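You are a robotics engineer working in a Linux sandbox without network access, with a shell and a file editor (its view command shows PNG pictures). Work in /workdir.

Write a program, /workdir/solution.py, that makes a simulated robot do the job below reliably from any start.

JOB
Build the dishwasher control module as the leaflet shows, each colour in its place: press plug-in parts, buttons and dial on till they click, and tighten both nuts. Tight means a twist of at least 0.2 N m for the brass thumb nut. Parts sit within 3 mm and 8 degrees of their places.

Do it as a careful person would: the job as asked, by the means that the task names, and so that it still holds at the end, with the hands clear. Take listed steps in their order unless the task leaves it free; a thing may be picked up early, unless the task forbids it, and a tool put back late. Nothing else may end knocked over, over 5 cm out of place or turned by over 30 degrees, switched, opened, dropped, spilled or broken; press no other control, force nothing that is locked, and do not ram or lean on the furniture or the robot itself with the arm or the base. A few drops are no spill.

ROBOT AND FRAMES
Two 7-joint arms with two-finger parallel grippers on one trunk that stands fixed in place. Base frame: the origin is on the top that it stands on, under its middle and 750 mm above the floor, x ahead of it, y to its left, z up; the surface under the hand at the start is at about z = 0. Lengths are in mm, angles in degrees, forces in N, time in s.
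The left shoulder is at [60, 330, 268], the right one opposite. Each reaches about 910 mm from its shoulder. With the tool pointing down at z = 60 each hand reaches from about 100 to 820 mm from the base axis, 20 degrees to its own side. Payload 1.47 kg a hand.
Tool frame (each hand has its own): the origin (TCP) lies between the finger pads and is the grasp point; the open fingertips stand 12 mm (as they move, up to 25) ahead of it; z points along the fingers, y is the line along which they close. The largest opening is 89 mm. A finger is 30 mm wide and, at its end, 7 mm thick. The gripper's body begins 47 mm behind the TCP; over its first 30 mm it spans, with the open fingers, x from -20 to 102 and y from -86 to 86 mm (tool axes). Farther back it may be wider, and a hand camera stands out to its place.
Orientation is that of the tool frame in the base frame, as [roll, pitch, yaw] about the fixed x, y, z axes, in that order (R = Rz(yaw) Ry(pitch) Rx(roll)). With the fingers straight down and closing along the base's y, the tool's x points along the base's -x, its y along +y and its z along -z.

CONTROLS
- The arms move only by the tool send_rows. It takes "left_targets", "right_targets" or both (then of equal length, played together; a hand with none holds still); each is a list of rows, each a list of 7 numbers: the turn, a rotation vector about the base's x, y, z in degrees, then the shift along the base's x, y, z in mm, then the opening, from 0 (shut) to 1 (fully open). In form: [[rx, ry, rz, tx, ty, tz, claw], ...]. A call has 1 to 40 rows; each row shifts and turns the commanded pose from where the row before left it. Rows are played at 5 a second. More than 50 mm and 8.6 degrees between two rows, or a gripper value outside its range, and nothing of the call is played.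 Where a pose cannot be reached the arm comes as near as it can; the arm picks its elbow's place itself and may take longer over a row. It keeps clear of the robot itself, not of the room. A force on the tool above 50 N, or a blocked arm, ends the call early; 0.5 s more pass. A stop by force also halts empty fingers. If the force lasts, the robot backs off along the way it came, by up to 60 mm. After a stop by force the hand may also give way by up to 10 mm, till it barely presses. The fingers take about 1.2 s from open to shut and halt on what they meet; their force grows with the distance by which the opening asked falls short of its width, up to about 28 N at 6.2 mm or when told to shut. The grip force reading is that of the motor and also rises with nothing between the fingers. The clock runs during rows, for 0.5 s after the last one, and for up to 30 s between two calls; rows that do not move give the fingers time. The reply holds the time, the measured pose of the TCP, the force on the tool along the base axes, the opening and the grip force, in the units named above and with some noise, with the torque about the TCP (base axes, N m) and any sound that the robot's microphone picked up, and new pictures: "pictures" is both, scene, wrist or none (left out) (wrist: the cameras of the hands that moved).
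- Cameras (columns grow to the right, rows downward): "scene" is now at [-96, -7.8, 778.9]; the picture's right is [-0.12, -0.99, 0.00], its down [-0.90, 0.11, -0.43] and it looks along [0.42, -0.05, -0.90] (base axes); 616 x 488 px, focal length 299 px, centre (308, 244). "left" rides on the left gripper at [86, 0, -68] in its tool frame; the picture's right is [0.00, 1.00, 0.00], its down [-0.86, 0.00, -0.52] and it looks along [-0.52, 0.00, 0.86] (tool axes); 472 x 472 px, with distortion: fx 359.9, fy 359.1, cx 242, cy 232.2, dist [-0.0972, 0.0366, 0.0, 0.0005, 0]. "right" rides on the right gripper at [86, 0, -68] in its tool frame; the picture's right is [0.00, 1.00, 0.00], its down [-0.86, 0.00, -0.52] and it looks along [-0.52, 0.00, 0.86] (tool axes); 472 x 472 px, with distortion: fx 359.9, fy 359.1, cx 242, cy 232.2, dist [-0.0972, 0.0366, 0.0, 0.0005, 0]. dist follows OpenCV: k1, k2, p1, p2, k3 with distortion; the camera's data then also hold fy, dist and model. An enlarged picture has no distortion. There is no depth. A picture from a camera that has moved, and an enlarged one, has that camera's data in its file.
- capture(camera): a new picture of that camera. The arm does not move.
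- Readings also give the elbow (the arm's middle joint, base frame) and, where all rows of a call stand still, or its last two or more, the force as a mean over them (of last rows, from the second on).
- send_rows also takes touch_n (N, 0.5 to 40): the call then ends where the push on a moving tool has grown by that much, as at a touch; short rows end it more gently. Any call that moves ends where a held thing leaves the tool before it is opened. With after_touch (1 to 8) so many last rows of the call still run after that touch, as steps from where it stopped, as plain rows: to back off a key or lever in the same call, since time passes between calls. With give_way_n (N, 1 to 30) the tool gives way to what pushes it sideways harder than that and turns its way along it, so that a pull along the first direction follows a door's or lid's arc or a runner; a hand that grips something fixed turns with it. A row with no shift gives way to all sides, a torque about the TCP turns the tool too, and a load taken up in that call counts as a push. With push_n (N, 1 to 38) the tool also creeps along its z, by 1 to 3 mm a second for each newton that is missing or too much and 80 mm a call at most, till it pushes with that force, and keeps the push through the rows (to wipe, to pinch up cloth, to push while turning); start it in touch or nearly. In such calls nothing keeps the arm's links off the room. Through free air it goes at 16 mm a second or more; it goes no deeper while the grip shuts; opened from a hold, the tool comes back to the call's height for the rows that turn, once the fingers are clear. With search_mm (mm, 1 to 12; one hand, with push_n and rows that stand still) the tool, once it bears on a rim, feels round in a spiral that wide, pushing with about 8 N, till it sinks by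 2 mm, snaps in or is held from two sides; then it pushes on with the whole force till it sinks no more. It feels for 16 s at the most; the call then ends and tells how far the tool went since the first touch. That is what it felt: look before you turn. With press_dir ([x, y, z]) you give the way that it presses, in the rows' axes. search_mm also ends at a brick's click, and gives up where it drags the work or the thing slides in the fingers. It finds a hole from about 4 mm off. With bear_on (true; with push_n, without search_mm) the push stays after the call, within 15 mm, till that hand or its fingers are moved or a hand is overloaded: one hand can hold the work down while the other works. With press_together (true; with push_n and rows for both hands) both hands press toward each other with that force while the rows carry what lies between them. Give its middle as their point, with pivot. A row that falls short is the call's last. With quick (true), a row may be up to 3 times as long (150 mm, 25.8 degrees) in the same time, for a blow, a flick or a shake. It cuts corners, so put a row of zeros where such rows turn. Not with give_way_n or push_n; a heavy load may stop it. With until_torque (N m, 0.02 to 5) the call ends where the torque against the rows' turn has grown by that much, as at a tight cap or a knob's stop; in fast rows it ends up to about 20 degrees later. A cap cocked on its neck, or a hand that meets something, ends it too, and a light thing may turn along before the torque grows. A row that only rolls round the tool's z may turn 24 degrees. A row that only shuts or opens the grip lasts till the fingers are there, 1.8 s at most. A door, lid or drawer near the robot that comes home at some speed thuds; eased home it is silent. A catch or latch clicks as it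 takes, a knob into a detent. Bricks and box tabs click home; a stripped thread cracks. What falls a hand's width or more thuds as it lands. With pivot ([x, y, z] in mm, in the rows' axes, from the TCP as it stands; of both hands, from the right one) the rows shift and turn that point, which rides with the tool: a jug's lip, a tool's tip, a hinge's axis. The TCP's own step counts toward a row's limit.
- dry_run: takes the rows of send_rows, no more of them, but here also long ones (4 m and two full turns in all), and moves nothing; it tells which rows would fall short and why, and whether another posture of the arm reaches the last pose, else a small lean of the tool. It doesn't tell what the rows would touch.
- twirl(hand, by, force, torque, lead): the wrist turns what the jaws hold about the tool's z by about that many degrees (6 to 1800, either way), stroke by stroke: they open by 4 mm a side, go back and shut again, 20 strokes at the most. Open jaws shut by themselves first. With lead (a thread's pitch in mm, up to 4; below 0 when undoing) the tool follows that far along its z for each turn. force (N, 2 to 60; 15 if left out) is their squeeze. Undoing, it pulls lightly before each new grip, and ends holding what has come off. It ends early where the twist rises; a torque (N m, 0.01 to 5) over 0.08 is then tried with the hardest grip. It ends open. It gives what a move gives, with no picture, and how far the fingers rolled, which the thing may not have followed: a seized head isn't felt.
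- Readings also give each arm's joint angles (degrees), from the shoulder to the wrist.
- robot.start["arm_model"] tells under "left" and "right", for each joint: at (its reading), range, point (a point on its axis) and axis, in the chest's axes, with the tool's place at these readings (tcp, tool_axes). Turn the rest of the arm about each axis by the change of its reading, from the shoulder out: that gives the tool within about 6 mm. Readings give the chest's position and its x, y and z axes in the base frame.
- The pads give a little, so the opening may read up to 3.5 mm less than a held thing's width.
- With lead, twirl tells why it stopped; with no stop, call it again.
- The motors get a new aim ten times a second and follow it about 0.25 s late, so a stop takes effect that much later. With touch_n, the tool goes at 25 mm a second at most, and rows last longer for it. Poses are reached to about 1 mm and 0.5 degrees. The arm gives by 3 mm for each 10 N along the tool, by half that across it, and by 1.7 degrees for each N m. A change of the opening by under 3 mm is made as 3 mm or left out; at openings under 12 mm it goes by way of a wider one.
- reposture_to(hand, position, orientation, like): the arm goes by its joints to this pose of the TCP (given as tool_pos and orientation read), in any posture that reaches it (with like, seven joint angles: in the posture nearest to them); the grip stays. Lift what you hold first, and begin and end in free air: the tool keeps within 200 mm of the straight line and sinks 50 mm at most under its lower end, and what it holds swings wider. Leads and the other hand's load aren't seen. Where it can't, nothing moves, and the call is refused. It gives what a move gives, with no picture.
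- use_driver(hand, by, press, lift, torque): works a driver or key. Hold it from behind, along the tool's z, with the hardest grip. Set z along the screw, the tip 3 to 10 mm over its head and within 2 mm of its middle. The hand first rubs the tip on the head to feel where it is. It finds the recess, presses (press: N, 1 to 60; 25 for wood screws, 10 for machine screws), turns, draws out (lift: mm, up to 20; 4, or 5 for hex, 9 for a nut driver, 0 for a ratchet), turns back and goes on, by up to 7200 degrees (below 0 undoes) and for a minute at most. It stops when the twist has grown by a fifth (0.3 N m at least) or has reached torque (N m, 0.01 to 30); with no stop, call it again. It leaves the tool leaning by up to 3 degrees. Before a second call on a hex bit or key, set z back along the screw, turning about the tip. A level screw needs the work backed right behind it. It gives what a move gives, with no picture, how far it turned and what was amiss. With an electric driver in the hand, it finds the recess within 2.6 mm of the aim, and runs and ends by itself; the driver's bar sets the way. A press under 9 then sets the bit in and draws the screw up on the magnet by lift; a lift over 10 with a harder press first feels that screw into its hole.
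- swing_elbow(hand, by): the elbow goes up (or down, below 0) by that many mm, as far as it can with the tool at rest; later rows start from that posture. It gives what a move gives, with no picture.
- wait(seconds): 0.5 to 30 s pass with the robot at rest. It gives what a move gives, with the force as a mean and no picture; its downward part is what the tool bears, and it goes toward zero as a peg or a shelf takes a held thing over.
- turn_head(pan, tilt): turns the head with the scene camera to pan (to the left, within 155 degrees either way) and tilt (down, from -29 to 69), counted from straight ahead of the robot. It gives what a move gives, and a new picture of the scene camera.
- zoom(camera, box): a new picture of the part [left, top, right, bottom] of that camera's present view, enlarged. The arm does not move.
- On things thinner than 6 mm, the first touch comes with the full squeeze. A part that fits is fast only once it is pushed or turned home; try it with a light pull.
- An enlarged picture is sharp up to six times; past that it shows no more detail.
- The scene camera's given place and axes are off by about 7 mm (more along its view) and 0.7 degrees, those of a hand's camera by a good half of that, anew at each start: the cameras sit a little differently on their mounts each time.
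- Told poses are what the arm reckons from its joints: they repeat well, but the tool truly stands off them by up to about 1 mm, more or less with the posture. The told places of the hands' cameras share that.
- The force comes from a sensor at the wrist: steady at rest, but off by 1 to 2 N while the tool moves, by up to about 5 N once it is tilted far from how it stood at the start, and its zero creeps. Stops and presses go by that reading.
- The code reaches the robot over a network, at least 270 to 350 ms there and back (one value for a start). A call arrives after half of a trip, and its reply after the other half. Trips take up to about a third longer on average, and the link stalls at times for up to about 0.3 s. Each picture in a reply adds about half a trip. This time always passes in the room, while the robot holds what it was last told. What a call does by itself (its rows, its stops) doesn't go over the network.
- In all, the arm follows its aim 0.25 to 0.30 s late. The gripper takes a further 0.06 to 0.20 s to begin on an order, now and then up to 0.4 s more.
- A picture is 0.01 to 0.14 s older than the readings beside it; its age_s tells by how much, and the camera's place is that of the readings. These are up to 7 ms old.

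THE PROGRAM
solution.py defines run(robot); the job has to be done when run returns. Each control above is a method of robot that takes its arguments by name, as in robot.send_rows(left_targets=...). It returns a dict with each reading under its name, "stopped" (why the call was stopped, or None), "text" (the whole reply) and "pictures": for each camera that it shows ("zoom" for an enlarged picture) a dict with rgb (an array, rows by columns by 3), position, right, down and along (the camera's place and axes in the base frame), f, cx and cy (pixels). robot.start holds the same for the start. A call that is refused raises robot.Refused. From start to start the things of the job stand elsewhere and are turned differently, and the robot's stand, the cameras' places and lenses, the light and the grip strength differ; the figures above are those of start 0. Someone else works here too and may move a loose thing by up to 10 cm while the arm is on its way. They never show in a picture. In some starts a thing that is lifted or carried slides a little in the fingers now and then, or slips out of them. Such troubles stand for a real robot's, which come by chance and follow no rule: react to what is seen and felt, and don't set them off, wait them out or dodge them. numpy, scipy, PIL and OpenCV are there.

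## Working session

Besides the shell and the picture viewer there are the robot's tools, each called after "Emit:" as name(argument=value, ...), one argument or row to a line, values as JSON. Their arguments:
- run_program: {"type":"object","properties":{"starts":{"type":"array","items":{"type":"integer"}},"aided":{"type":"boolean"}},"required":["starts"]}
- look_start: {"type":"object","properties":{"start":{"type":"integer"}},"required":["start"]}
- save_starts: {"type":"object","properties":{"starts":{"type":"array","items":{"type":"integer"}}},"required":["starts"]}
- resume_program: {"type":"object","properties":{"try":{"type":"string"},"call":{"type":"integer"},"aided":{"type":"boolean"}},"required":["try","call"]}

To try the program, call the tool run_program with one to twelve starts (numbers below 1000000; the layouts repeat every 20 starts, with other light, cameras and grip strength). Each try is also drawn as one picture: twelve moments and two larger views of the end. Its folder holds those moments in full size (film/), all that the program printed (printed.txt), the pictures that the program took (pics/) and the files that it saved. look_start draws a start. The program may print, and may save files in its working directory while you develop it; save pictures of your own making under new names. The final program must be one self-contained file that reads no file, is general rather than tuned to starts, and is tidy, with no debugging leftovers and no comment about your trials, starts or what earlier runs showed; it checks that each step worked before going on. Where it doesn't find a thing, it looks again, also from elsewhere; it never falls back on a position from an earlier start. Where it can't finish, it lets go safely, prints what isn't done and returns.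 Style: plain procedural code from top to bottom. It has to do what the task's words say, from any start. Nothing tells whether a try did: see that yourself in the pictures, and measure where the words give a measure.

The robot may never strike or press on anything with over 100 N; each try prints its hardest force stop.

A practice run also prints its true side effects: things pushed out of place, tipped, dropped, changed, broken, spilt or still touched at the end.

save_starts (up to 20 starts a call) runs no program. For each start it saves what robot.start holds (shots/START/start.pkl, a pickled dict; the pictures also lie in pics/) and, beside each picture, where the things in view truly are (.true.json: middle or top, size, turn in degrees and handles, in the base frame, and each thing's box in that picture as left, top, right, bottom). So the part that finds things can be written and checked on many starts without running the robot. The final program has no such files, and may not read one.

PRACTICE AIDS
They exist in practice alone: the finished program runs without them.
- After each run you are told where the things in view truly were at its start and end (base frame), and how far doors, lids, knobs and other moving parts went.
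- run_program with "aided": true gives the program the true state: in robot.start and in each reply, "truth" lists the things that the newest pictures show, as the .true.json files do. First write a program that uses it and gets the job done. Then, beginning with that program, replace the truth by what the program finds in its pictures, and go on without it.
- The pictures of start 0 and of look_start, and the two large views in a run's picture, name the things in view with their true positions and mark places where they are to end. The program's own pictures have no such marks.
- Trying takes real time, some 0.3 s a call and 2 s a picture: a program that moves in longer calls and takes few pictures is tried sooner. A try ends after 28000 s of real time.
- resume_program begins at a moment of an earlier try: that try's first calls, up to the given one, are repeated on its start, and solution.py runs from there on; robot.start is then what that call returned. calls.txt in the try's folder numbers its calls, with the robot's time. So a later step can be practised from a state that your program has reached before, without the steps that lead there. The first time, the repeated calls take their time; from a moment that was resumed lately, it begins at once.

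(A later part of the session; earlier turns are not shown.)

```bash
cd /workdir; cat dev/sol/d_reach.py dev/sol/e_move.py
```

```text
# ---------------------------------------------------------------------------------------------
# Choosing poses that the arms reach and that have room
# ---------------------------------------------------------------------------------------------

ELBOW_SIDES = np.array([0, 60, -60, 120, -120, 180, -180, 230, -230])
JOINT_MARGINS = np.array([25, 20, 30, 12, 30, 20, 25])
HOVER = 85
CLUTTER_HEIGHT = 280
BARRED = 100


def shoulder_of(hand):
    return carry(STATE["chest"], STATE["arms"][hand]["point"][0])


def joints_of(hand):
    return np.array(STATE["reading"][hand + "_joint angles"], float)


def arm_frames(hand, joints):
    """For rows of joint angles: the tool's poses, and the joints' places and axes."""
    model, frames, places, axes = STATE["arms"][hand], np.tile(STATE["chest"], (len(joints), 1, 1)), [], []
    for point, axis, angles in zip(model["point"], model["axis"], (joints - model["at"]).T):
        places.append(frames[:, :3] @ np.r_[point, 1])
        axes.append(frames[:, :3, :3] @ axis)
        step = np.tile(np.eye(4), (len(joints), 1, 1))
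        step[:, :3, :3] = Rotation.from_rotvec(np.outer(angles, axis), degrees=True).as_matrix()
        step[:, :3, 3] = point - step[:, :3, :3] @ point
        frames = frames @ step
    tool = shift(*model["tcp"])
    tool[:3, :3] = np.transpose(model["tool_axes"])
    return frames @ tool, np.stack(places, 1), np.stack(axes, 1)


def wrist_offsets(hand, tools):
    return tools[:, :3, 3] - 200 * tools[:, :3, 2] - shoulder_of(hand)


def solve_arm(hand, tools, joints, sides=None):
    """Joint angles for these tool poses, with the elbow so far to the side, and what each falls short by."""
    across = np.cross((0, 0, 1), wrist_offsets(hand, tools))
    across /= np.linalg.norm(across, axis=1, keepdims=True)
    for _ in range(30):
        now, places, axes = arm_frames(hand, joints)
        side = ((places[:, 3] - shoulder_of(hand)) * across).sum(1)
        sides = side if sides is None else sides
        miss = np.c_[(tools - now)[:, :3, 3], 200 * np.radians(turn_between(now, tools)), .3 * (sides - side)]
        swing = np.cross(axes, places[:, 3:4] - places) @ across[:, :, None] * (np.arange(7) < 3)[:, None]
        slopes = np.concatenate([np.cross(axes, now[:, None, :3, 3] - places), 200 * axes, .3 * swing], 2)
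        normal = slopes @ slopes.transpose(0, 2, 1) + 50 * np.eye(7)
        step = np.degrees(np.linalg.solve(normal, slopes @ miss[..., None]))[..., 0]
        joints = joints + step * 15 / np.maximum(np.abs(step).max(1, keepdims=True), 15)
    return joints, np.linalg.norm(miss[:, :6], axis=1)


def room_maps(leaving=None):
    """The heights of what the hands keep clear of: as they are, and with a close and a wide margin."""
    things = [thing for thing in STATE["things"] + STATE["trays"] if thing is not leaving]
    if STATE["unit"] is not None and STATE["unit"] is not leaving:
        things.append(dict(name="unit", pose=STATE["unit"]))
    heights = height_map(things)
    for place, radius, top in [(np.zeros(2), 35, 800)] + [(shoulder_of(hand), 60, 330) for hand in HANDS]:
        heights[distances_from(place) < 66] = 20
        heights[distances_from(place) < radius] = top
    return dict(heights=heights, close=grown(heights, 2), wide=grown(heights, 10) + 4)


def block_points(low, high, spacing):
    lines = [np.linspace(a, b, int(np.ceil(abs(b - a) / spacing)) + 1) for a, b in zip(low, high)]
    return np.stack(np.meshgrid(*lines), -1).reshape(-1, 3)


@lru_cache
def hand_points(width, gap):
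    """Points through the fingers, as they open from this width by the gap a side, and through the rest."""
    inner, outer, tip = width / 2, width / 2 + gap, tip_length(width)
    sections = (0, 15, 7), (10, 15, 7), (20, 15, 9), (4.5, 7, 10), (9, 7, 13), (20, 7, 15)
    finger = np.vstack([block_points((-half, inner, tip - back), (half, outer + thickness, tip - back), 4)
                        for back, half, thickness in sections])
    wrist = block_points((-55, -55, -150), (55, 55, -78), 16)
    body = [block_points((-20, -outer - 30, -77), (20, outer + 30, tip - 34), 16),
            block_points((20, -22, -95), (110, 22, -50), 16), wrist[np.hypot(*wrist[:, :2].T) < 58]]
    return np.vstack([finger, finger * (1, -1, 1)]), np.vstack(body)


def crowding(room, points, heights="wide"):
    """The cost of having these points, or each row of them, where they are."""
    cells, levels = cells_of(points), np.searchsorted(CLUTTER_LEVELS[1:], points[..., 2] - 8)
    intrusion = (STATE["clutter"][(levels, *cells)] * (points[..., 2] < CLUTTER_HEIGHT)).max(-1)
    intrusion = np.maximum(intrusion - 10 * (heights == "close"), 0)
    return BARRED * (points[..., 2] < room[heights][cells]).any(-1) + np.minimum(intrusion ** 2 / 8, 50 + intrusion / 4)


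def hand_crowding(room, tool, width, gap):
    fingers, body = hand_points(round(width), gap)
    return max(crowding(room, carry(tool, fingers), "close"), crowding(room, carry(tool, body)))


def link_points(places):
    """Points round the lower forearm and the wrist, for rows of joint places."""
    middles = [places[:, 5] + share * (places[:, end] - places[:, 5]) for end, share in product((3, 6), (0, .2, .4))]
    around = np.array([(40, 0, -20), (-40, 0, -20), (0, 40, -20), (0, -40, -20), (0, 0, -55)])
    return (np.stack(middles, 1)[:, :, None] + around).reshape(len(places), -1, 3)


def postures(hand, tools, room, hover):
    """For each tool pose, the cost of the best posture for it and for hovering over it, and the latter."""
    model, count = STATE["arms"][hand], len(ELBOW_SIDES)
    sense, (lowest, highest) = model["axis"][0][2], np.transpose(model["range"])
    bearings = heading(wrist_offsets(hand, tools).T)
    joints = np.repeat([(sense * bearing, -25, 0, 140, 0, 60, sense * wrap(bearing - azimuth_of(tool)))
                        for bearing, tool in zip(bearings, tools)], count, 0)
    sides = np.tile(ELBOW_SIDES, len(tools))
    costs = np.abs(sides) / 60
    for lift in (0, hover):
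        joints, short = solve_arm(hand, raised(np.repeat(tools, count, 0), lift), joints, sides)
        if lift == 0:
            over = np.abs(wrap(joints[:, 2])) > 120
            joints[over, :3] = joints[over, :3] * (1, -1, 1) + (180, 0, 180)
            joints = wrap(joints)
            costs += np.maximum(np.abs(joints[:, 4]) - 100, 0) / 2 + np.maximum(np.abs(joints[:, 2]) - 60, 0) / 5
            costs += crowding(room, link_points(arm_frames(hand, joints)[1]))
        margins = np.minimum(joints - lowest, highest - joints)
        costs += (np.maximum(JOINT_MARGINS - margins, 0) ** 2).sum(1) / 80 + BARRED * (margins.min(1) < 2) + 10 * short
    costs += np.abs(joints - joints_of(hand)).sum(1) / 150
    best = costs.reshape(-1, count).argmin(1) + count * np.arange(len(tools))
    return costs[best], joints[best]


def column_cost(hand, tool):
    """The cost of having a hand near the robot's columns, where the arms move badly or not at all."""
    places = carry(tool, [(0, 0, -100), CAMERA_PLACE, (0, 0, -250)])[:, :2]
    own, other = [np.linalg.norm(places - shoulder_of(side)[:2], axis=1)
                  for side in sorted(HANDS, key=lambda side: side != hand)]
    return (max(0, 230 - own[0]) + max(0, 205 - other[0], 225 - other[2]) + max(0, 150 - other[1])) / 3


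def failure_cost(hand, tool):
    """The cost of a pose that is like those at which this hand has failed before."""
    return sum(15 * np.exp(-np.hypot(*(pose - tool)[:2, 3]) / 40) for who, pose in STATE["failures"]
               if who == hand and alike(tool, pose, 200, 20))


def keeps_off_itself(hand, tool):
    """Whether the robot takes a pose near its own columns; it can be asked while the other hand is parked."""
    if any(who == hand and alike(tool, pose, 8, 6) for who, pose in STATE["refusals"]):
        return False
    places = carry(tool, [(0, 0, 0), (0, 0, -200)])
    if STATE["out"] - {hand} or min(np.hypot(*(places - shoulder_of(side)).T[:2]).min() for side in HANDS) > 240:
        return True
    for pose in (tool, raised(tool, HOVER)):
        row = [*turn_between(tool_pose(hand), pose), *(pose - tool_pose(hand))[:3, 3], STATE["claw"][hand]]
        if "no clear posture" in call("dry_run", **{hand + "_targets": [list(map(float, row))]})["text"]:
            STATE["refusals"].append((hand, tool))
            return False
    return True


def cheapest(hand, options, room, best=None):
    """Of options with a tool pose, a width, a gap and a cost, the one that costs least all told."""
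    best, rated = best or dict(cost=BARRED), []
    for option in options:
        if option["cost"] >= best["cost"]:
            continue
        tool = option["tool"]
        stretch = max(0, np.linalg.norm(wrist_offsets(hand, tool[None])) - 620) / 8
        tightness = column_cost(hand, tool) + hand_crowding(room, tool, option["width"], option["gap"])
        rated.append(dict(option, hand=hand, cost=option["cost"] + failure_cost(hand, tool) + stretch + tightness))
    rated.sort(key=lambda option: option["cost"])
    while rated and rated[0]["cost"] < best["cost"] - 2:
        batch, rated = rated[:24], rated[24:]
        costs, joints = postures(hand, np.array([option["tool"] for option in batch]), room, HOVER)
        costs += [option["cost"] for option in batch]
        for index in np.argsort(costs):
            if costs[index] < best["cost"] and keeps_off_itself(hand, batch[index]["tool"]):
                best = dict(batch[index], cost=costs[index], joints=joints[index])
    return best
# ---------------------------------------------------------------------------------------------
# Moving and taking pictures
# ---------------------------------------------------------------------------------------------

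OPEN_LEVEL = 320
TRAVEL_LEVELS = 110, 150, 200, 260, OPEN_LEVEL, 400
SHELF_FRONT, SHELF_UNDERSIDE = 470, 635


def call(control, **arguments):
    """Uses one of the robot's controls, and notes the readings, a click, and a thing that got away."""
    reply = getattr(STATE["robot"], control)(**arguments)
    if "left_tool_pos" in reply:
        STATE["reading"] = reply
    STATE["clicked"] |= "snap" in str(reply.get("heard"))
    load = STATE["load"]
    if load and ("left the tool" in str(reply.get("stopped")) or opening_of(load["hand"]) < load["width"] / 2):
        STATE["load"] = None
        STATE["fallen"][load["name"]] = tool_pose(load["hand"]) @ load["hold"]
        STATE["stale"] = True
        if not is_small(load["name"]):
            STATE["things"] = []
        raise Setback(f"the {load['name']} slipped out of the fingers")
    return reply


def play(hand, rows, **options):
    rows = [[*map(float, row), STATE["claw"][hand]] for row in rows]
    return call("send_rows", **{hand + "_targets": rows}, **options)


def set_jaws(hand, opening):
    STATE["claw"][hand] = float(min(opening / FULL_OPENING, 1))
    play(hand, np.zeros((1, 6)))


def push(hand, force, rows=8):
    """Presses along the fingers, giving way to the sides."""
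    play(hand, np.zeros((rows, 6)), push_n=force, give_way_n=1)


def glide(hand, goal, step=40, **options):
    """Moves the tool along a straight line; tells whether it got there."""
    now = tool_pose(hand)
    move = np.r_[turn_between(now, goal), (goal - now)[:3, 3]]
    count = min(39, int(max(np.linalg.norm(move[:3]) / 8, np.linalg.norm(move[3:]) / step)) + 1)
    reply = play(hand, [move / count] * count + [np.zeros(6)], **options)
    return not reply["stopped"] and alike(tool_pose(hand), goal, 3, 3)


def back_off(hand, goal, trouble):
    """Notes that a hand failed to get to a goal, and takes it up and away."""
    STATE["failures"].append((hand, goal))
    lift(hand, 50)
    raise Setback(f"the {hand} hand {trouble}")


def go(hand, goal, step=40):
    if not glide(hand, goal, step):
        back_off(hand, goal, "didn't get where it was sent")


def lift(hand, height):
    glide(hand, raised(tool_pose(hand), height), 25)


def swept_points(hand):
    """Points through a hand and what it holds, in the tool's frame."""
    points, load = list(hand_points(round(opening_of(hand)), 0)), STATE["load"]
    if load and load["hand"] == hand:
        points.append(carry(load["hold"], shape_of(load["name"])["points"]))
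    return np.vstack(points)


def route_is_clear(hand, stops, room):
    """Whether the arm and its load pass clear of all, the wall shelf too, as the joints run from stop to stop."""
    joints = np.vstack([np.linspace(start, end, 16) for start, end in zip(stops, stops[1:])])
    (tools, places, _), points = arm_frames(hand, joints), swept_points(hand)
    wrists = tools[:, :3, 3] - 250 * tools[:, :3, 2]
    places = np.concatenate([places, wrists[:, None]], 1)
    if ((places[..., 0] + 45 > SHELF_FRONT) & (places[..., 2] + 60 > SHELF_UNDERSIDE)).any():
        return False
    costs = np.array([crowding(room, carry(raised(tool, -20), points)) for tool in tools])
    return costs.max() < BARRED and costs.max() <= max(costs[0], costs[-1]) + 4


def at_level(pose, level):
    return raised(pose, max(0, level - pose[2, 3]))


def routes(hand, goal, joints):
    """Routes to a goal as poses and joint angles: clear ones from low to high, then any over everything."""
    room, doubtful = room_maps(), []
    for level, via in product(TRAVEL_LEVELS, (None, "middle", "home")):
        poses, seeds = [at_level(tool_pose(hand), level), at_level(goal, level)], [joints_of(hand), joints]
        if via == "middle":
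            seeds.insert(1, np.mean(seeds, 0))
            poses.insert(1, arm_frames(hand, seeds[1][None])[0][0])
            poses[1][:3, 3] = (poses[0] + poses[2])[:3, 3] / 2
        if via == "home":
            poses.insert(1, shift(*shoulder_of(hand)[:2] * (1, .5) + (260, 0), level) @ pointing(0))
            seeds.insert(1, postures(hand, poses[1][None], room, 0)[1][0])
        stops, short = solve_arm(hand, np.array(poses), np.array(seeds))
        poses = np.where(short[:, None, None] < 2, poses, arm_frames(hand, stops)[0])
        if short.max() < 50 and route_is_clear(hand, stops, room):
            yield poses, stops
        elif level == OPEN_LEVEL and (not STATE["load"] or is_small(STATE["load"]["name"])):
            doubtful.append((poses, stops))
    yield from doubtful


def follow(hand, poses, stops):
    """Rises to the first pose of a route and goes on by the joints; tells whether the robot took it."""
    if poses[0][2, 3] > tool_pose(hand)[2, 3] + 3:
        lift(hand, poses[0][2, 3] - tool_pose(hand)[2, 3])
    for pose, joints in zip(poses[1:], stops[1:]):
        angles = Rotation.from_matrix(pose[:3, :3]).as_euler("xyz", degrees=True)
        try:
            reply = call("reposture_to", hand=hand, position=pose[:3, 3].tolist(), orientation=angles.tolist(),
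                         like=joints.tolist())
        except STATE["robot"].Refused:
            return False
        if reply["stopped"]:
            back_off(hand, poses[-1], "was stopped on its way")
    return True


def travel(hand, goal, joints):
    """Takes the tool through free air to a goal, in this posture and no higher than it has to."""
    clear_the_way(hand)
    STATE["out"] |= {hand}
    near = alike(tool_pose(hand), goal, 30, 25) and np.abs(joints - joints_of(hand)).max() < 60
    if not near and not any(follow(hand, *route) for route in islice(routes(hand, goal, joints), 5)):
        STATE["failures"].append((hand, goal))
        raise Setback(f"the {hand} hand found no way")
    if not alike(tool_pose(hand), goal, 2, 2):
        go(hand, goal)


def visit(hand, goal):
    """Takes the tool to a pose in free air, in whichever posture suits."""
    if not alike(tool_pose(hand), goal, 3, 3):
        travel(hand, goal, postures(hand, goal[None], room_maps(), 0)[1][0])


def park(hand):
    side = np.sign(shoulder_of(hand)[1])
    visit(hand, shift(*shoulder_of(hand)[:2] + (170, 330 * side), 340) @ pointing(60 * side))
    STATE["out"] -= {hand}


def clear_the_way(hand):
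    """Parks the other hand, if it is out."""
    own, others = STATE["out"] & {hand}, STATE["out"] - {hand}
    STATE["out"] = set()
    try:
        for other in others:
            park(other)
    finally:
        STATE["out"] |= own


def looking_at(point, azimuth, tilt, distance):
    """The tool's pose for a camera that looks at this point."""
    return shift(*point) @ pointing(azimuth, tilt) @ shift(*-CAMERA_PLACE - distance * CAMERA_AXES[:, 2])


def photograph(hand):
    return make_view(hand, call("capture", camera=hand)["pictures"][hand])


def close_up(hand, point, size):
    """An enlarged picture of a square of this size round a point."""
    lens = dict(STATE["lens"][hand], told=tool_pose(hand) @ STATE["lens"][hand]["on_tool"])
    edge = len(lens["rgb"])
    half = np.clip(size / 2 * pixels_per_mm(lens, point), edge / 12, edge / 2)
    middle = project(lens, point).clip(half, edge - half)
    reply = call("zoom", camera=hand, box=np.r_[middle - half, middle + half].tolist())
    return make_view(hand, reply["pictures"]["zoom"])
```

```bash
cd /workdir; cat dev/sol/f_stock.py dev/sol/i_run.py
```

```text
# ---------------------------------------------------------------------------------------------
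# Taking stock
# ---------------------------------------------------------------------------------------------

STATIONS = {"right": (-600, -380, -160), "left": (60, 270, 500)}
STATION_ROWS = (345, 420, 28), (455, 435, 36)
STATION_SHIFTS = (0, 0), (-45, 60), (40, -60)
WORKING_REACH = 620


def survey():
    """Pictures of the bench from above, from other places each time."""
    dx, dy = STATION_SHIFTS[STATE["surveys"] % len(STATION_SHIFTS)]
    STATE["surveys"] += 1
    views = []
    for hand, stations in STATIONS.items():
        for way, (x, z, tilt) in zip((1, -1), reversed(STATION_ROWS)):
            for y in stations[::way]:
                visit(hand, shift(x + dx, y + dy, z) @ pointing(0, tilt) @ shift(*-CAMERA_PLACE))
                if opening_of(hand) < FULL_OPENING - 5:
                    set_jaws(hand, FULL_OPENING)
                views.append(photograph(hand))
    return views


def unit_close_ups(hand, azimuth):
    """Enlarged pictures of the unit's two ends, with the camera as near to this azimuth as suits the arm."""
    clear_the_way(hand)
    options = [dict(tool=looking_at(STATE["unit"][:3, 3], azimuth + angle, tilt, 340) @ shift(20, 0, 0),
                    width=FULL_OPENING, gap=0, cost=(abs(angle) + abs(tilt - 15)) / 2)
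               for angle, tilt in product(range(-60, 61, 15), (15, 28))]
    plan = cheapest(hand, options, room_maps())
    if plan["cost"] >= BARRED:
        raise Setback("the housing can't be viewed")
    travel(hand, plan["tool"], plan["joints"])
    return [close_up(hand, carry(STATE["unit"], (x, 0, 15)), 200) for x in (-80, 80)]


def calibrate_on_housing(hand):
    """Views the empty housing from three sides, which also tells which way round it stands."""
    outward = heading(STATE["unit"][:3, 3] - shoulder_of(hand))
    views = [view for angle in (-80, 0, 80) for view in unit_close_ups(hand, outward + angle)]
    shape, studs = shape_of("housing"), make_shape(STUD_SOLIDS, 2)
    for span, lift_slack in ((12, 8), (4, 2), (3, 2)):
        fits = [fit_flat(view, shape, STATE["unit"], span, (-1, 0, 1), 1, (9, 9, lift_slack, .5, .5, 5), 8)
                for view in views]
        way = max((0, 180), key=lambda way: sum(fit_quality(match_edges(view, studs, pose @ turn("z", way), 1.5))
                                                for view, (_, pose) in zip(views, fits)))
        quality = min(quality for quality, _ in fits)
        if quality > .3:
            quality, STATE["unit"] = calibrate(hand, views, shape, [pose @ turn("z", way) for _, pose in fits])
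    if quality < .45:
        STATE["mount"][hand] = np.eye(4)
        raise Setback("the housing wasn't seen clearly")


def measure_unit(hand, azimuth):
    """Sets the unit's pose by where its two studs are seen."""
    studs = []
    for view, (x, y) in zip(unit_close_ups(hand, azimuth), STUDS):
        quality, pose = fit_flat(view, shape_of("unit"), STATE["unit"], 6, (-1.5, 0, 1.5))
        if quality < .4:
            STATE["stale"] = True
            raise Setback("the housing isn't where it was")
        studs.append(carry(pose, (x, y, 0)))
    STATE["unit"] = (shift(*np.mean(studs, 0)) @ turn("z", heading(studs[1] - studs[0]))
                     @ shift(*-np.mean(STUDS, 0), 0))


def is_sure(thing):
    return thing.get("quality", 1) >= SURE


def loose_names():
    """The names of the small parts that are still to be fitted."""
    return {step[0] for step in STATE["steps"] if is_small(step[0])}


def needed_and_known():
    """How many things of each name are still to be fitted, and of how many the places are known for sure."""
    return (Counter(step[0] for step in STATE["steps"]),
            Counter(thing["name"] for thing in STATE["things"] if is_sure(thing)))


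def missing_names():
    needed, known = needed_and_known()
    return list(needed - known)


def note(thing):
    """Lists a part that has been made out, unless a clearer one is known in the same place."""
    rivals = [other for other in STATE["things"] if apart(thing["pose"], other["pose"]) < 11]
    if all(other.get("quality", 1) < thing["quality"] for other in rivals):
        for other in rivals:
            forget(other)
        STATE["things"].append(thing)


def forget(thing):
    STATE["things"] = [other for other in STATE["things"] if other is not thing]


def lose_track_of(thing):
    """Forgets a thing, and calls for a new survey unless it was a doubtful find and nothing has fallen."""
    forget(thing)
    STATE["stale"] |= is_sure(thing) or thing["name"] in STATE["fallen"]


def covers_unit(thing):
    return (height_map([thing]) * height_map([dict(name="unit", pose=STATE["unit"])])).any()


def find_on_unit(name):
    """Looks from two sides for a part that may have fallen onto the unit; sockets can pass for parts there."""
    drop, heights = STATE["fallen"][name][:3, 3], height_map([dict(name="unit", pose=STATE["unit"])])
    hand = min(HANDS, key=lambda hand: abs(np.linalg.norm(STATE["unit"][:3, 3] - shoulder_of(hand)) - 520))
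    outward, z = heading(STATE["unit"][:3, 3] - shoulder_of(hand)), np.median(heights[heights > 0]) + 12
    shares = colour_patches(unit_close_ups(hand, outward - 50), name, z) * (heights > 0)
    places = [np.r_[MAP_PLACES[i, j], z] for i, j in peaks_of(shares, 8, .35)]
    sightings = []
    for place in sorted(places, key=lambda place: np.linalg.norm((place - drop)[:2]))[:24]:
        view = close_up(hand, place, 80)
        sightings.append((view, fits_in_any_attitude(view, name, place)))
    unit_close_ups(hand, outward + 50)
    found = []
    for view, fits in sightings:
        other = close_up(hand, fits[0][1][:3, 3], 80) if fits else None
        found += [fit_from_two_sides(view, other, name, pose) for _, pose in fits]
    found = [(quality - .08 * sum(alike(pose, tool, 40, 360) for _, tool in STATE["failures"]), pose)
             for quality, pose in found
             if quality > .45 and pose[2, 3] - extent(name, pose, UP) / 2 > heights[cells_of(pose[:3, 3])] - 10]
    if found:
        quality, pose = best_of(found, None)
        STATE["things"].append(dict(name=name, pose=pose, quality=quality - .2))


def find_parts(views):
    """Takes a close look at each small outline, the clearest first, until no part is missing."""
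    scores = np.maximum(*[blob_scores([view for view in views if view["hand"] == hand]) for hand in HANDS])
    nearest = np.argmin([view["remoteness"] for view in views], 0)
    scores[grown(STATE["clutter"][0] > 60, 52) > 0] = 0
    scores[np.minimum(*[distances_from(shoulder_of(hand)) for hand in HANDS]) > WORKING_REACH] = 0
    scores[grown(height_map(STATE["things"] + [dict(name="unit", pose=STATE["unit"])]), 4) > 0] = 0
    scores[grown(height_map([thing for thing in STATE["things"] if is_small(thing["name"])]), 10) > 0] = 0
    for place in (np.zeros(2), *map(shoulder_of, HANDS)):
        scores[distances_from(place) < 72] = 0
    for least, index in product((2.6, 2, 1.6), reversed(range(len(views)))):
        hand = views[index]["hand"]
        while any(map(is_small, missing_names())) and scores[nearest == index].max(initial=0) > least:
            place = MAP_PLACES.reshape(-1, 2)[(scores * (nearest == index)).argmax()]
            visit(hand, views[index]["tool"])
            thing = identify(close_up(hand, np.r_[place, 14], 80), place, loose_names(), 8)
            scores[distances_from(place) < (5 if thing else 12)] = 0
            if thing:
                note(thing)
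                scores[grown(height_map([thing]), 10 if is_sure(thing) else 0) > 0] = 0


def note_clutter(clutter):
    """Keeps, for each level, how deep each place lies in the clutter or its margin; known things don't count."""
    clutter = clutter & (grown(height_map(list(filter(is_sure, STATE["things"]))), 22) == 0)
    for place in (np.zeros(2), *map(shoulder_of, HANDS)):
        clutter &= distances_from(place) > 150
    STATE["clutter"] = np.array([depth_inside(grown(depth_inside(level) > 10, 26) > 0) for level in clutter])


def take_stock():
    """Finds the housing, the trays, whatever else stands about, and the things that are missing."""
    STATE["stale"] = True
    views = survey()
    unit = find_large("unit", views)
    if not STATE["calibrated"]:
        if unit is None:
            raise Setback("the housing wasn't found")
        STATE["unit"] = laid_flat(unit, 0)
        for hand in HANDS:
            calibrate_on_housing(hand)
        STATE["calibrated"], STATE["homes"]["unit"] = True, STATE["unit"]
    elif unit is not None:
        STATE["unit"] = laid_flat(unit, 0) @ turn("z", 180 * (unit[:3, 0] @ STATE["unit"][:3, 0] < 0))
    for score, guess in rough_places("tray", views) if len(STATE["trays"]) < 2 else []:
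        if score > .45 and not support_under(guess[:3, 3]):
            pose = fit_large("tray", best_view("tray", views, guess), guess, 3)[1]
            STATE["trays"].append(dict(name="tray", pose=pose))
    needed, known = needed_and_known()
    STATE["things"] = [thing for thing in STATE["things"] if is_small(thing["name"]) and is_sure(thing)
                       and known[thing["name"]] <= needed[thing["name"]] and not covers_unit(thing)]
    for name in missing_names():
        pose = None if is_small(name) else find_large(name, views)
        if pose is not None:
            STATE["things"].append(dict(name=name, pose=pose))
            STATE["homes"].setdefault(name, pose)
    covered = height_map(STATE["things"] + STATE["trays"] + [dict(name="unit", pose=STATE["unit"])])
    clutter = clutter_maps(views, grown(covered, 16) > 0)
    note_clutter(clutter)
    for name in set(filter(is_small, missing_names())) & set(STATE["fallen"]):
        find_on_unit(name)
    find_parts(views)
    note_clutter(clutter)
    STATE["stale"] = False
# ---------------------------------------------------------------------------------------------
# The job
# ---------------------------------------------------------------------------------------------

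ROUNDS_PER_STEP = 16


def begin(robot):
    start = robot.start
    chest = shift(*start["chest position"])
    chest[:3, :3] = np.transpose(start["chest axes"])
    STATE.clear()
    STATE.update(robot=robot, reading=start, arms=start["arm_model"], chest=chest, out=set(HANDS), load=None,
                 claw=dict.fromkeys(HANDS, 1.), mount={hand: np.eye(4) for hand in HANDS}, calibrated=False,
                 unit=None, built=dict(LARGE["housing"]), things=[], trays=[],
                 stale=True, surveys=0, steps=list(STEPS), failures=[], faults=[], clicked=False,
                 homes={}, fallen={}, refusals=[])
    note_clutter(np.array([MAP_PLACES[..., 0] > 400] * len(CLUTTER_LEVELS)))
    STATE["lens"] = {hand: make_view(hand, start["pictures"][hand]) for hand in HANDS}
    for hand, lens in STATE["lens"].items():
        lens["on_tool"] = inverse(lens["tool"]) @ lens["told"]
        glide(hand, at_level(tool_pose(hand), OPEN_LEVEL))


def work_on(step):
    """One round of work on a step: fits its thing, or gets it nearer to where it can be fitted."""
    name = step[0]
    if STATE["load"]:
        set_down()
    if STATE["stale"] or all(thing["name"] != name for thing in STATE["things"]):
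        take_stock()
    place = roomier_place() if is_small(name) and seat_room(STATE["unit"], [step]) < SEAT_ROOM else None
    if place is not None:
        slide_unit(place)
        return
    things = [thing for thing in STATE["things"] if thing["name"] == name]
    if not things:
        STATE["things"] = []
        raise Setback(f"the {name} wasn't found")
    strays = [thing for thing in STATE["things"] if is_small(thing["name"]) and thing["name"] in STATE["fallen"]
              and covers_unit(thing) and (is_sure(thing) or thing["name"] in missing_names())]
    thing = min(strays or things, key=lambda thing: (not is_sure(thing), lean_of(thing["pose"])))
    if name in STATE["fallen"] and not is_small(name) and alike(thing["pose"], seat_of(step), 3, 1.5):
        forget(thing)
        add_to_unit(step)
        return
    STATE["handicaps"] = seating_handicaps(step) if is_small(name) else dict.fromkeys(HANDS, 0)
    if not is_small(name) and not covers_unit(thing):
        grip = plan_next_grip(thing, step)
        measure_unit(grip["hand"], azimuth_of(grip["sequel"]["tool"]))
    grip = hover_over(thing, step)
    take(grip)
    if grip["aim"] != "fit":
        set_down()
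    elif not is_small(name):
        lay_in(step)
    elif name == "nut":
        screw_on(step)
    else:
        press_in(step)


def attempt(action, *arguments):
    try:
        action(*arguments)
    except (Setback, STATE["robot"].Refused) as trouble:
        print(f"Setback: {trouble}")


def run(robot):
    begin(robot)
    rounds = Counter()
    while STATE["steps"] and rounds[STATE["steps"][0]] < ROUNDS_PER_STEP:
        rounds[STATE["steps"][0]] += 1
        attempt(work_on, STATE["steps"][0])
    for action in (set_down, set_down, lower_and_let_go):
        if STATE["load"]:
            attempt(action)
    for hand in list(STATE["out"]):
        attempt(park, hand)
    undone = STATE["faults"] + [f"the {step[0]} isn't fitted" for step in STATE["steps"]]
    print("Not done: " + "; ".join(undone) if undone else "The module is built.")
```

```bash
cd /workdir; cat dev/sol/g_handle.py
```

```text
# ---------------------------------------------------------------------------------------------
# Picking up and setting down
# ---------------------------------------------------------------------------------------------

MOST_TILT = 66
DOUBTFUL_COST = 55


def seat_of(step):
    """The pose that a step's thing is to end in."""
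    name, x, y, z = step
    return STATE["unit"] @ shift(x, y, z + (spec_of(name)["size"][2] / 2 if is_small(name) else 0))


def settled(name, pose):
    """How a small part comes to rest if it is let go in this pose."""
    axis = np.abs(pose[2, :3]).argmax()
    levelling = Rotation.align_vectors([UP], [pose[:3, axis] * np.sign(pose[2, axis])])[0]
    pose = nudged(pose, np.r_[0, 0, 0, levelling.as_rotvec(degrees=True)], np.eye(3))
    return raised(pose, support_under(pose[:3, 3]) + extent(name, pose, UP) / 2 - pose[2, 3])


def small_grip(thing, aim, cost, azimuth, tilt, offset, height, gap):
    """A grip with the part so far toward the camera, and the fingertips so high above its foot."""
    name, pose = thing["name"], thing["pose"]
    width = extent(name, pose, pointing(azimuth)[:3, 1])
    tips = pose[2, 3] - extent(name, pose, UP) / 2 + height + 15 * abs(np.sin(np.radians(tilt)))
    tool = (shift(*pose[:2, 3], tips) @ turn("z", azimuth) @ shift(-offset, 0, 0)
            @ pointing(0, tilt) @ shift(0, 0, -tip_length(width)))
    return dict(thing=thing, aim=aim, tool=tool, width=width, gap=gap, cost=cost + 5 - gap)


def grips_on(thing, aim):
    """Grips to "fit" a thing at once, to "tip" it a quarter turn toward upright, or only to "move" it."""
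    name, pose, spec = thing["name"], thing["pose"], spec_of(thing["name"])
    if not is_small(name):
        return [dict(thing=thing, aim=aim, width=spec["width"], gap=8, cost=abs(tilt) / 2,
                     tool=(raised(pose, abs(tilt) / 6) @ shift(*spec["grip"]) @ pointing(spec["heading"] + way, tilt)
                           @ shift(0, 0, -tip_length(spec["width"]))))
                for way, tilt in product((0, 180), (0, -15, 18))
                if aim == ("move" if covers_unit(thing) else "fit")]
    lean, gaps = lean_of(pose), (5, 2.5)
    on_end = abs(lean - 90) > 45
    front = heading(pose[:3, 0 if on_end else 2])
    spins = on_end and is_round(name)
    square = np.arange(0, 360, 15) if spins else (front, front + 180)
    if aim != "move" and covers_unit(thing):
        return []
    if aim == "fit":
        return [small_grip(thing, aim, extra, azimuth, 0, 0, spec["bare"] + extra, gap)
                for azimuth, extra, gap in product(square, (0, 2), gaps) if lean < 6]
    if aim == "tip":
        tilts = (-3, 3) if is_round(name) else (-10, -3, 3)
        return [small_grip(thing, aim, 2 * tilts.index(tilt) + 2 * (height - 1), azimuth, tilt,
                           extent(name, pose, pointing(azimuth)[:3, 0]) / 2 - 16.5, height, gap)
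                for azimuth, tilt, height, gap in product(square if on_end else [front], tilts, (1, 3.8), gaps)
                if lean > 60]
    azimuths = front + np.arange(0, 360, 30 if spins else 90)
    return [small_grip(thing, aim, 22 + abs(tilt) / 8 + abs(offset) / 2 + height, azimuth, tilt,
                       offset - 15 * np.sin(np.radians(tilt)), height, gap)
            for azimuth, tilt, offset, height, gap
            in product(azimuths, (0, -15, -25, 25, 45, 57), (0, -6, 6, -11, 11), (1.5, 4, 7, 9, 13), gaps)
            if not (tilt and abs(offset) > 6) and height < extent(name, pose, UP) - 2.9]


def clear_roll(hand, tool, wrist, way, room):
    """How far the tool can roll one way round a nut, with its wrist that far round already."""
    width = PARTS["nut"]["size"][0]
    for angle in range(0, 168, 12):
        if way * wrist + angle > 148 or hand_crowding(room, tool @ turn("z", way * (angle + 12)), width, 4) > 12:
            return angle
    return 168


def wrist_angle(hand, tool):
    """About how far the last joint is from its middle in this pose."""
    return wrap(heading(tool[:3, 3] - shoulder_of(hand)) - azimuth_of(tool))


def plan_seating(hand, step, hold, width, room):
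    """The best of the turns at which a thing that is held in this way can go into its seat."""
    name, options = step[0], []
    for angle in (range(0, 360, 15) if is_round(name) else (0, 180) if is_small(name) else (0,)):
        tool, cost = seat_of(step) @ turn("z", angle) @ inverse(hold), 0
        if name == "nut":
            wrist = wrist_angle(hand, tool)
            cost = (168 - clear_roll(hand, tool, wrist, 1, room)) / 6 + BARRED * (abs(wrist) > 152)
        options.append(dict(tool=tool, angle=angle, width=width, gap=3, cost=cost))
    return cheapest(hand, options, room)


def seating_handicaps(step):
    """For each hand, how much worse than the other it is placed to seat a small part."""
    _, depth, height = spec_of(step[0])["size"]
    hold = shift(0, 0, tip_length(depth) + spec_of(step[0])["bare"] - height / 2) @ turn("x", 180)
    room = room_maps()
    costs = {hand: plan_seating(hand, step, hold, depth, room)["cost"] for hand in HANDS}
    costs = {hand: cost + BARRED * (cost >= BARRED) for hand, cost in costs.items()}
    return {hand: max(0, cost - min(costs.values()) - 6) for hand, cost in costs.items()}


def plan_grip(thing, step, aims=("fit", "tip", "move")):
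    """The cheapest grip on a thing by either hand, counting in what it takes to seat it."""
    room, best = room_maps(thing), dict(cost=BARRED)
    for aim, hand in product(aims, sorted(HANDS, key=lambda hand: hand not in STATE["out"])):
        grips = grips_on(thing, aim)
        for grip in grips:
            grip["cost"] += 2 * (hand not in STATE["out"]) + STATE["handicaps"][hand] * (aim == "fit")
            if not is_small(thing["name"]):
                goal = seat_of(step) if aim == "fit" else raised(STATE["homes"][thing["name"]], 6)
                tool = goal @ inverse(thing["pose"]) @ grip["tool"]
                grip["sequel"] = cheapest(hand, [dict(tool=tool, width=grip["width"], gap=3, cost=0)], room)
                grip["cost"] += grip["sequel"]["cost"]
        best = cheapest(hand, grips, room, best)
    return best


def plan_next_grip(thing, step):
    """A grip on the thing or, if it is hemmed in, on a part that is in the way."""
    grip = plan_grip(thing, step)
    if grip["cost"] < BARRED and STATE["out"] - {grip["hand"]} and (is_sure(thing) or grip["cost"] < DOUBTFUL_COST):
        clear_the_way(grip["hand"])
        grip = plan_grip(thing, step)
    neighbours = [other for other in STATE["things"] if other is not thing and is_small(other["name"])
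                  and is_sure(other) and apart(other["pose"], thing["pose"]) < 60]
    for other in sorted(neighbours, key=lambda other: apart(other["pose"], thing["pose"])):
        if grip["cost"] >= BARRED and is_sure(thing):
            grip = plan_grip(other, step, ("move",))
    if grip["cost"] >= (BARRED if is_sure(thing) or covers_unit(thing) else DOUBTFUL_COST):
        lose_track_of(thing)
        raise Setback(f"the {thing['name']} can't be reached")
    return grip


def look_again(hand, thing, ends_known):
    """Measures a thing's pose from just above it."""
    name, pose = thing["name"], thing["pose"]
    if not is_small(name):
        quality, found = fit_flat(photograph(hand), shape_of(name), pose, 8, np.arange(-3, 4), 1, (9, 9, 2, 2, 2, 5))
        found = found if quality > .45 else None
    elif covers_unit(thing):
        quality, found = fit_flat(close_up(hand, pose[:3, 3], 80), shape_of(name), pose, 3, slack=(2, 2, .5, 5, 5, 5))
        found = found if quality > .2 else None
    else:
        found = identify(close_up(hand, pose[:3, 3], 80), pose[:3, 3], loose_names(), 9)
        found = found["pose"] if found and found["name"] == name else None
        if found is not None and ends_known and found[:3, 2] @ pose[:3, 2] < -.7:
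            found = found @ turn("x", 180)
    if found is None:
        lose_track_of(thing)
        raise Setback(f"the {name} isn't where it was")
    thing["pose"] = found


def hover_over(thing, step):
    """Brings a hand over the next thing to be gripped, and gives the grip as seen from there."""
    grip, ends_known = plan_next_grip(thing, step), False
    for _ in range(3):
        hand, before = grip["hand"], grip["thing"]["pose"]
        travel(hand, raised(grip["tool"], HOVER), grip["joints"])
        look_again(hand, grip["thing"], ends_known)
        ends_known |= before[:3, 2] @ grip["thing"]["pose"][:3, 2] < -.7
        grip = plan_next_grip(thing, step)
        if grip["hand"] == hand and alike(raised(grip["tool"], HOVER), tool_pose(hand), 25, 35):
            return grip
    travel(grip["hand"], raised(grip["tool"], HOVER), grip["joints"])
    return grip


def comes_loose(hand, name):
    """Lifts a gripped thing gently; a nut that has dropped onto a thread is unscrewed."""
    for _ in range(3):
        if glide(hand, raised(tool_pose(hand), 10), 4, touch_n=9):
            return True
        if name == "nut":
            call("twirl", hand=hand, by=-720, lead=-THREAD_PITCH)
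            set_jaws(hand, 0)
    return False


def close_on(grip):
    """Lowers the open fingers round a thing and shuts them; tells whether they got down."""
    hand, tool = grip["hand"], grip["tool"]
    set_jaws(hand, grip["width"] + 2 * grip["gap"])
    go(hand, raised(tool, 32), 20)
    down = glide(hand, raised(tool, 6), 5, touch_n=4) and glide(hand, tool, 3, touch_n=4)
    if down:
        set_jaws(hand, 0)
    return down


def take(grip):
    """Grips a thing and lifts it."""
    hand, thing, tool, width = grip["hand"], grip["thing"], grip["tool"], grip["width"]
    name = thing["name"]
    if close_on(grip):
        hold = inverse(tool) @ thing["pose"]
        hold[::2, 3] = (inverse(tool_pose(hand)) @ thing["pose"])[::2, 3]
        least = min(width, *spec_of(name)["size"]) if grip["aim"] == "move" else width
        if least - 3 < opening_of(hand) < width + 3 and comes_loose(hand, name):
            forget(thing)
            down = -turn("z", azimuth_of(tool))[:3, 0] if grip["aim"] == "tip" else -UP
            STATE["load"] = dict(hand=hand, name=name, width=max(opening_of(hand), least - 3), hold=hold,
                                 origin=thing["pose"], down=down @ thing["pose"][:3, :3])
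            lift(hand, HOVER - 10)
            return
    lose_track_of(thing)
    STATE["failures"].append((hand, tool))
    set_jaws(hand, width + 2 * grip["gap"])
    lift(hand, HOVER)
    raise Setback(f"the fingers didn't get hold of the {name}")


def let_go(gap):
    load, STATE["load"] = STATE["load"], None
    set_jaws(load["hand"], load["width"] + 2 * gap)


def free_spots(room, near, hands):
    """Roomy places on the bench or a tray that these hands reach, with their costs, the best first."""
    space = depth_inside(np.isin(room["heights"], (0, TRAY_TOP)) & (STATE["clutter"][0] == 0))
    costs = distances_from(near) / 60 + np.maximum(70 - space, 0) / 6
    for hand in hands:
        costs += np.maximum(np.abs(distances_from(shoulder_of(hand)) - 460) - 200, 0) / 8
    usable = ((space > 32) & (MAP_PLACES[..., 0] > 160))[::15, ::15]
    spots = zip(costs[::15, ::15][usable], MAP_PLACES[::15, ::15][usable])
    return sorted(spots, key=lambda spot: spot[0])[:40]


def plan_setting_down(load):
    """The best place and attitude for the hand to leave its load in, with a view to the next grip."""
    hand, name, hold, room = load["hand"], load["name"], load["hold"], room_maps()
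    if not is_small(name):
        places = [(0, STATE["homes"][name] @ inverse(hold))]
    else:
        next_hand = min(HANDS, key=lambda other: STATE["handicaps"][other] + 10 * (other != hand))
        down = hold[:3, :3] @ load["down"]
        tilt = min(np.degrees(np.arctan2(-down[0], down[2])), MOST_TILT)
        spots, places = free_spots(room, (load["origin"] + STATE["unit"])[:2, 3] / 2, {hand, next_hand}), []
        for azimuth in range(0, 360, 30):
            attitude = pointing(azimuth, tilt)
            pose = attitude @ hold
            foot = pose[:3, 3] - UP * extent(name, pose, UP) / 2
            tipping = pointing(heading(pose[:3, 2]), -6)
            for cost, spot in spots:
                place = np.r_[spot, support_under(spot)]
                if abs(pose[2, 2]) < .7:
                    tool = shift(*place + 30 * UP) @ tipping
                    cost += hand_crowding(room, tool, 20, 5) + max(0, abs(wrist_angle(next_hand, tool)) - 130) / 4
                places.append((cost, shift(*place - foot) @ attitude))
    options = [dict(tool=raised(tool, 6), width=load["width"], gap=5, cost=cost) for cost, tool in places]
    return cheapest(hand, options, room)


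def set_down():
    """Leaves a small part on a free spot, and a large one where it came from."""
    load = STATE["load"]
    hand, name, plan = load["hand"], load["name"], plan_setting_down(load)
    if plan["cost"] >= BARRED:
        raise Setback(f"there is no room to set the {name} down")
    travel(hand, raised(plan["tool"], HOVER), plan["joints"])
    go(hand, raised(plan["tool"], 30), 20)
    if glide(hand, plan["tool"], 4, touch_n=4):
        glide(hand, raised(plan["tool"], -12), 1, touch_n=2)
    if is_small(name) and tool_pose(hand)[2, 3] > plan["tool"][2, 3] + 8:
        STATE["failures"].append((hand, plan["tool"]))
        lift(hand, HOVER)
        raise Setback(f"something is in the way of setting the {name} down")
    pose = tool_pose(hand) @ load["hold"]
    STATE["things"].append(dict(name=name, pose=settled(name, pose) if is_small(name) else pose))
    STATE["stale"] |= not is_small(name)
    let_go(5)
    lift(hand, HOVER)


def lower_and_let_go():
    """Leaves the load on whatever is under it."""
    hand = STATE["load"]["hand"]
    glide(hand, raised(tool_pose(hand), -tool_pose(hand)[2, 3]), 5, touch_n=3)
    let_go(5)
    lift(hand, HOVER)
```

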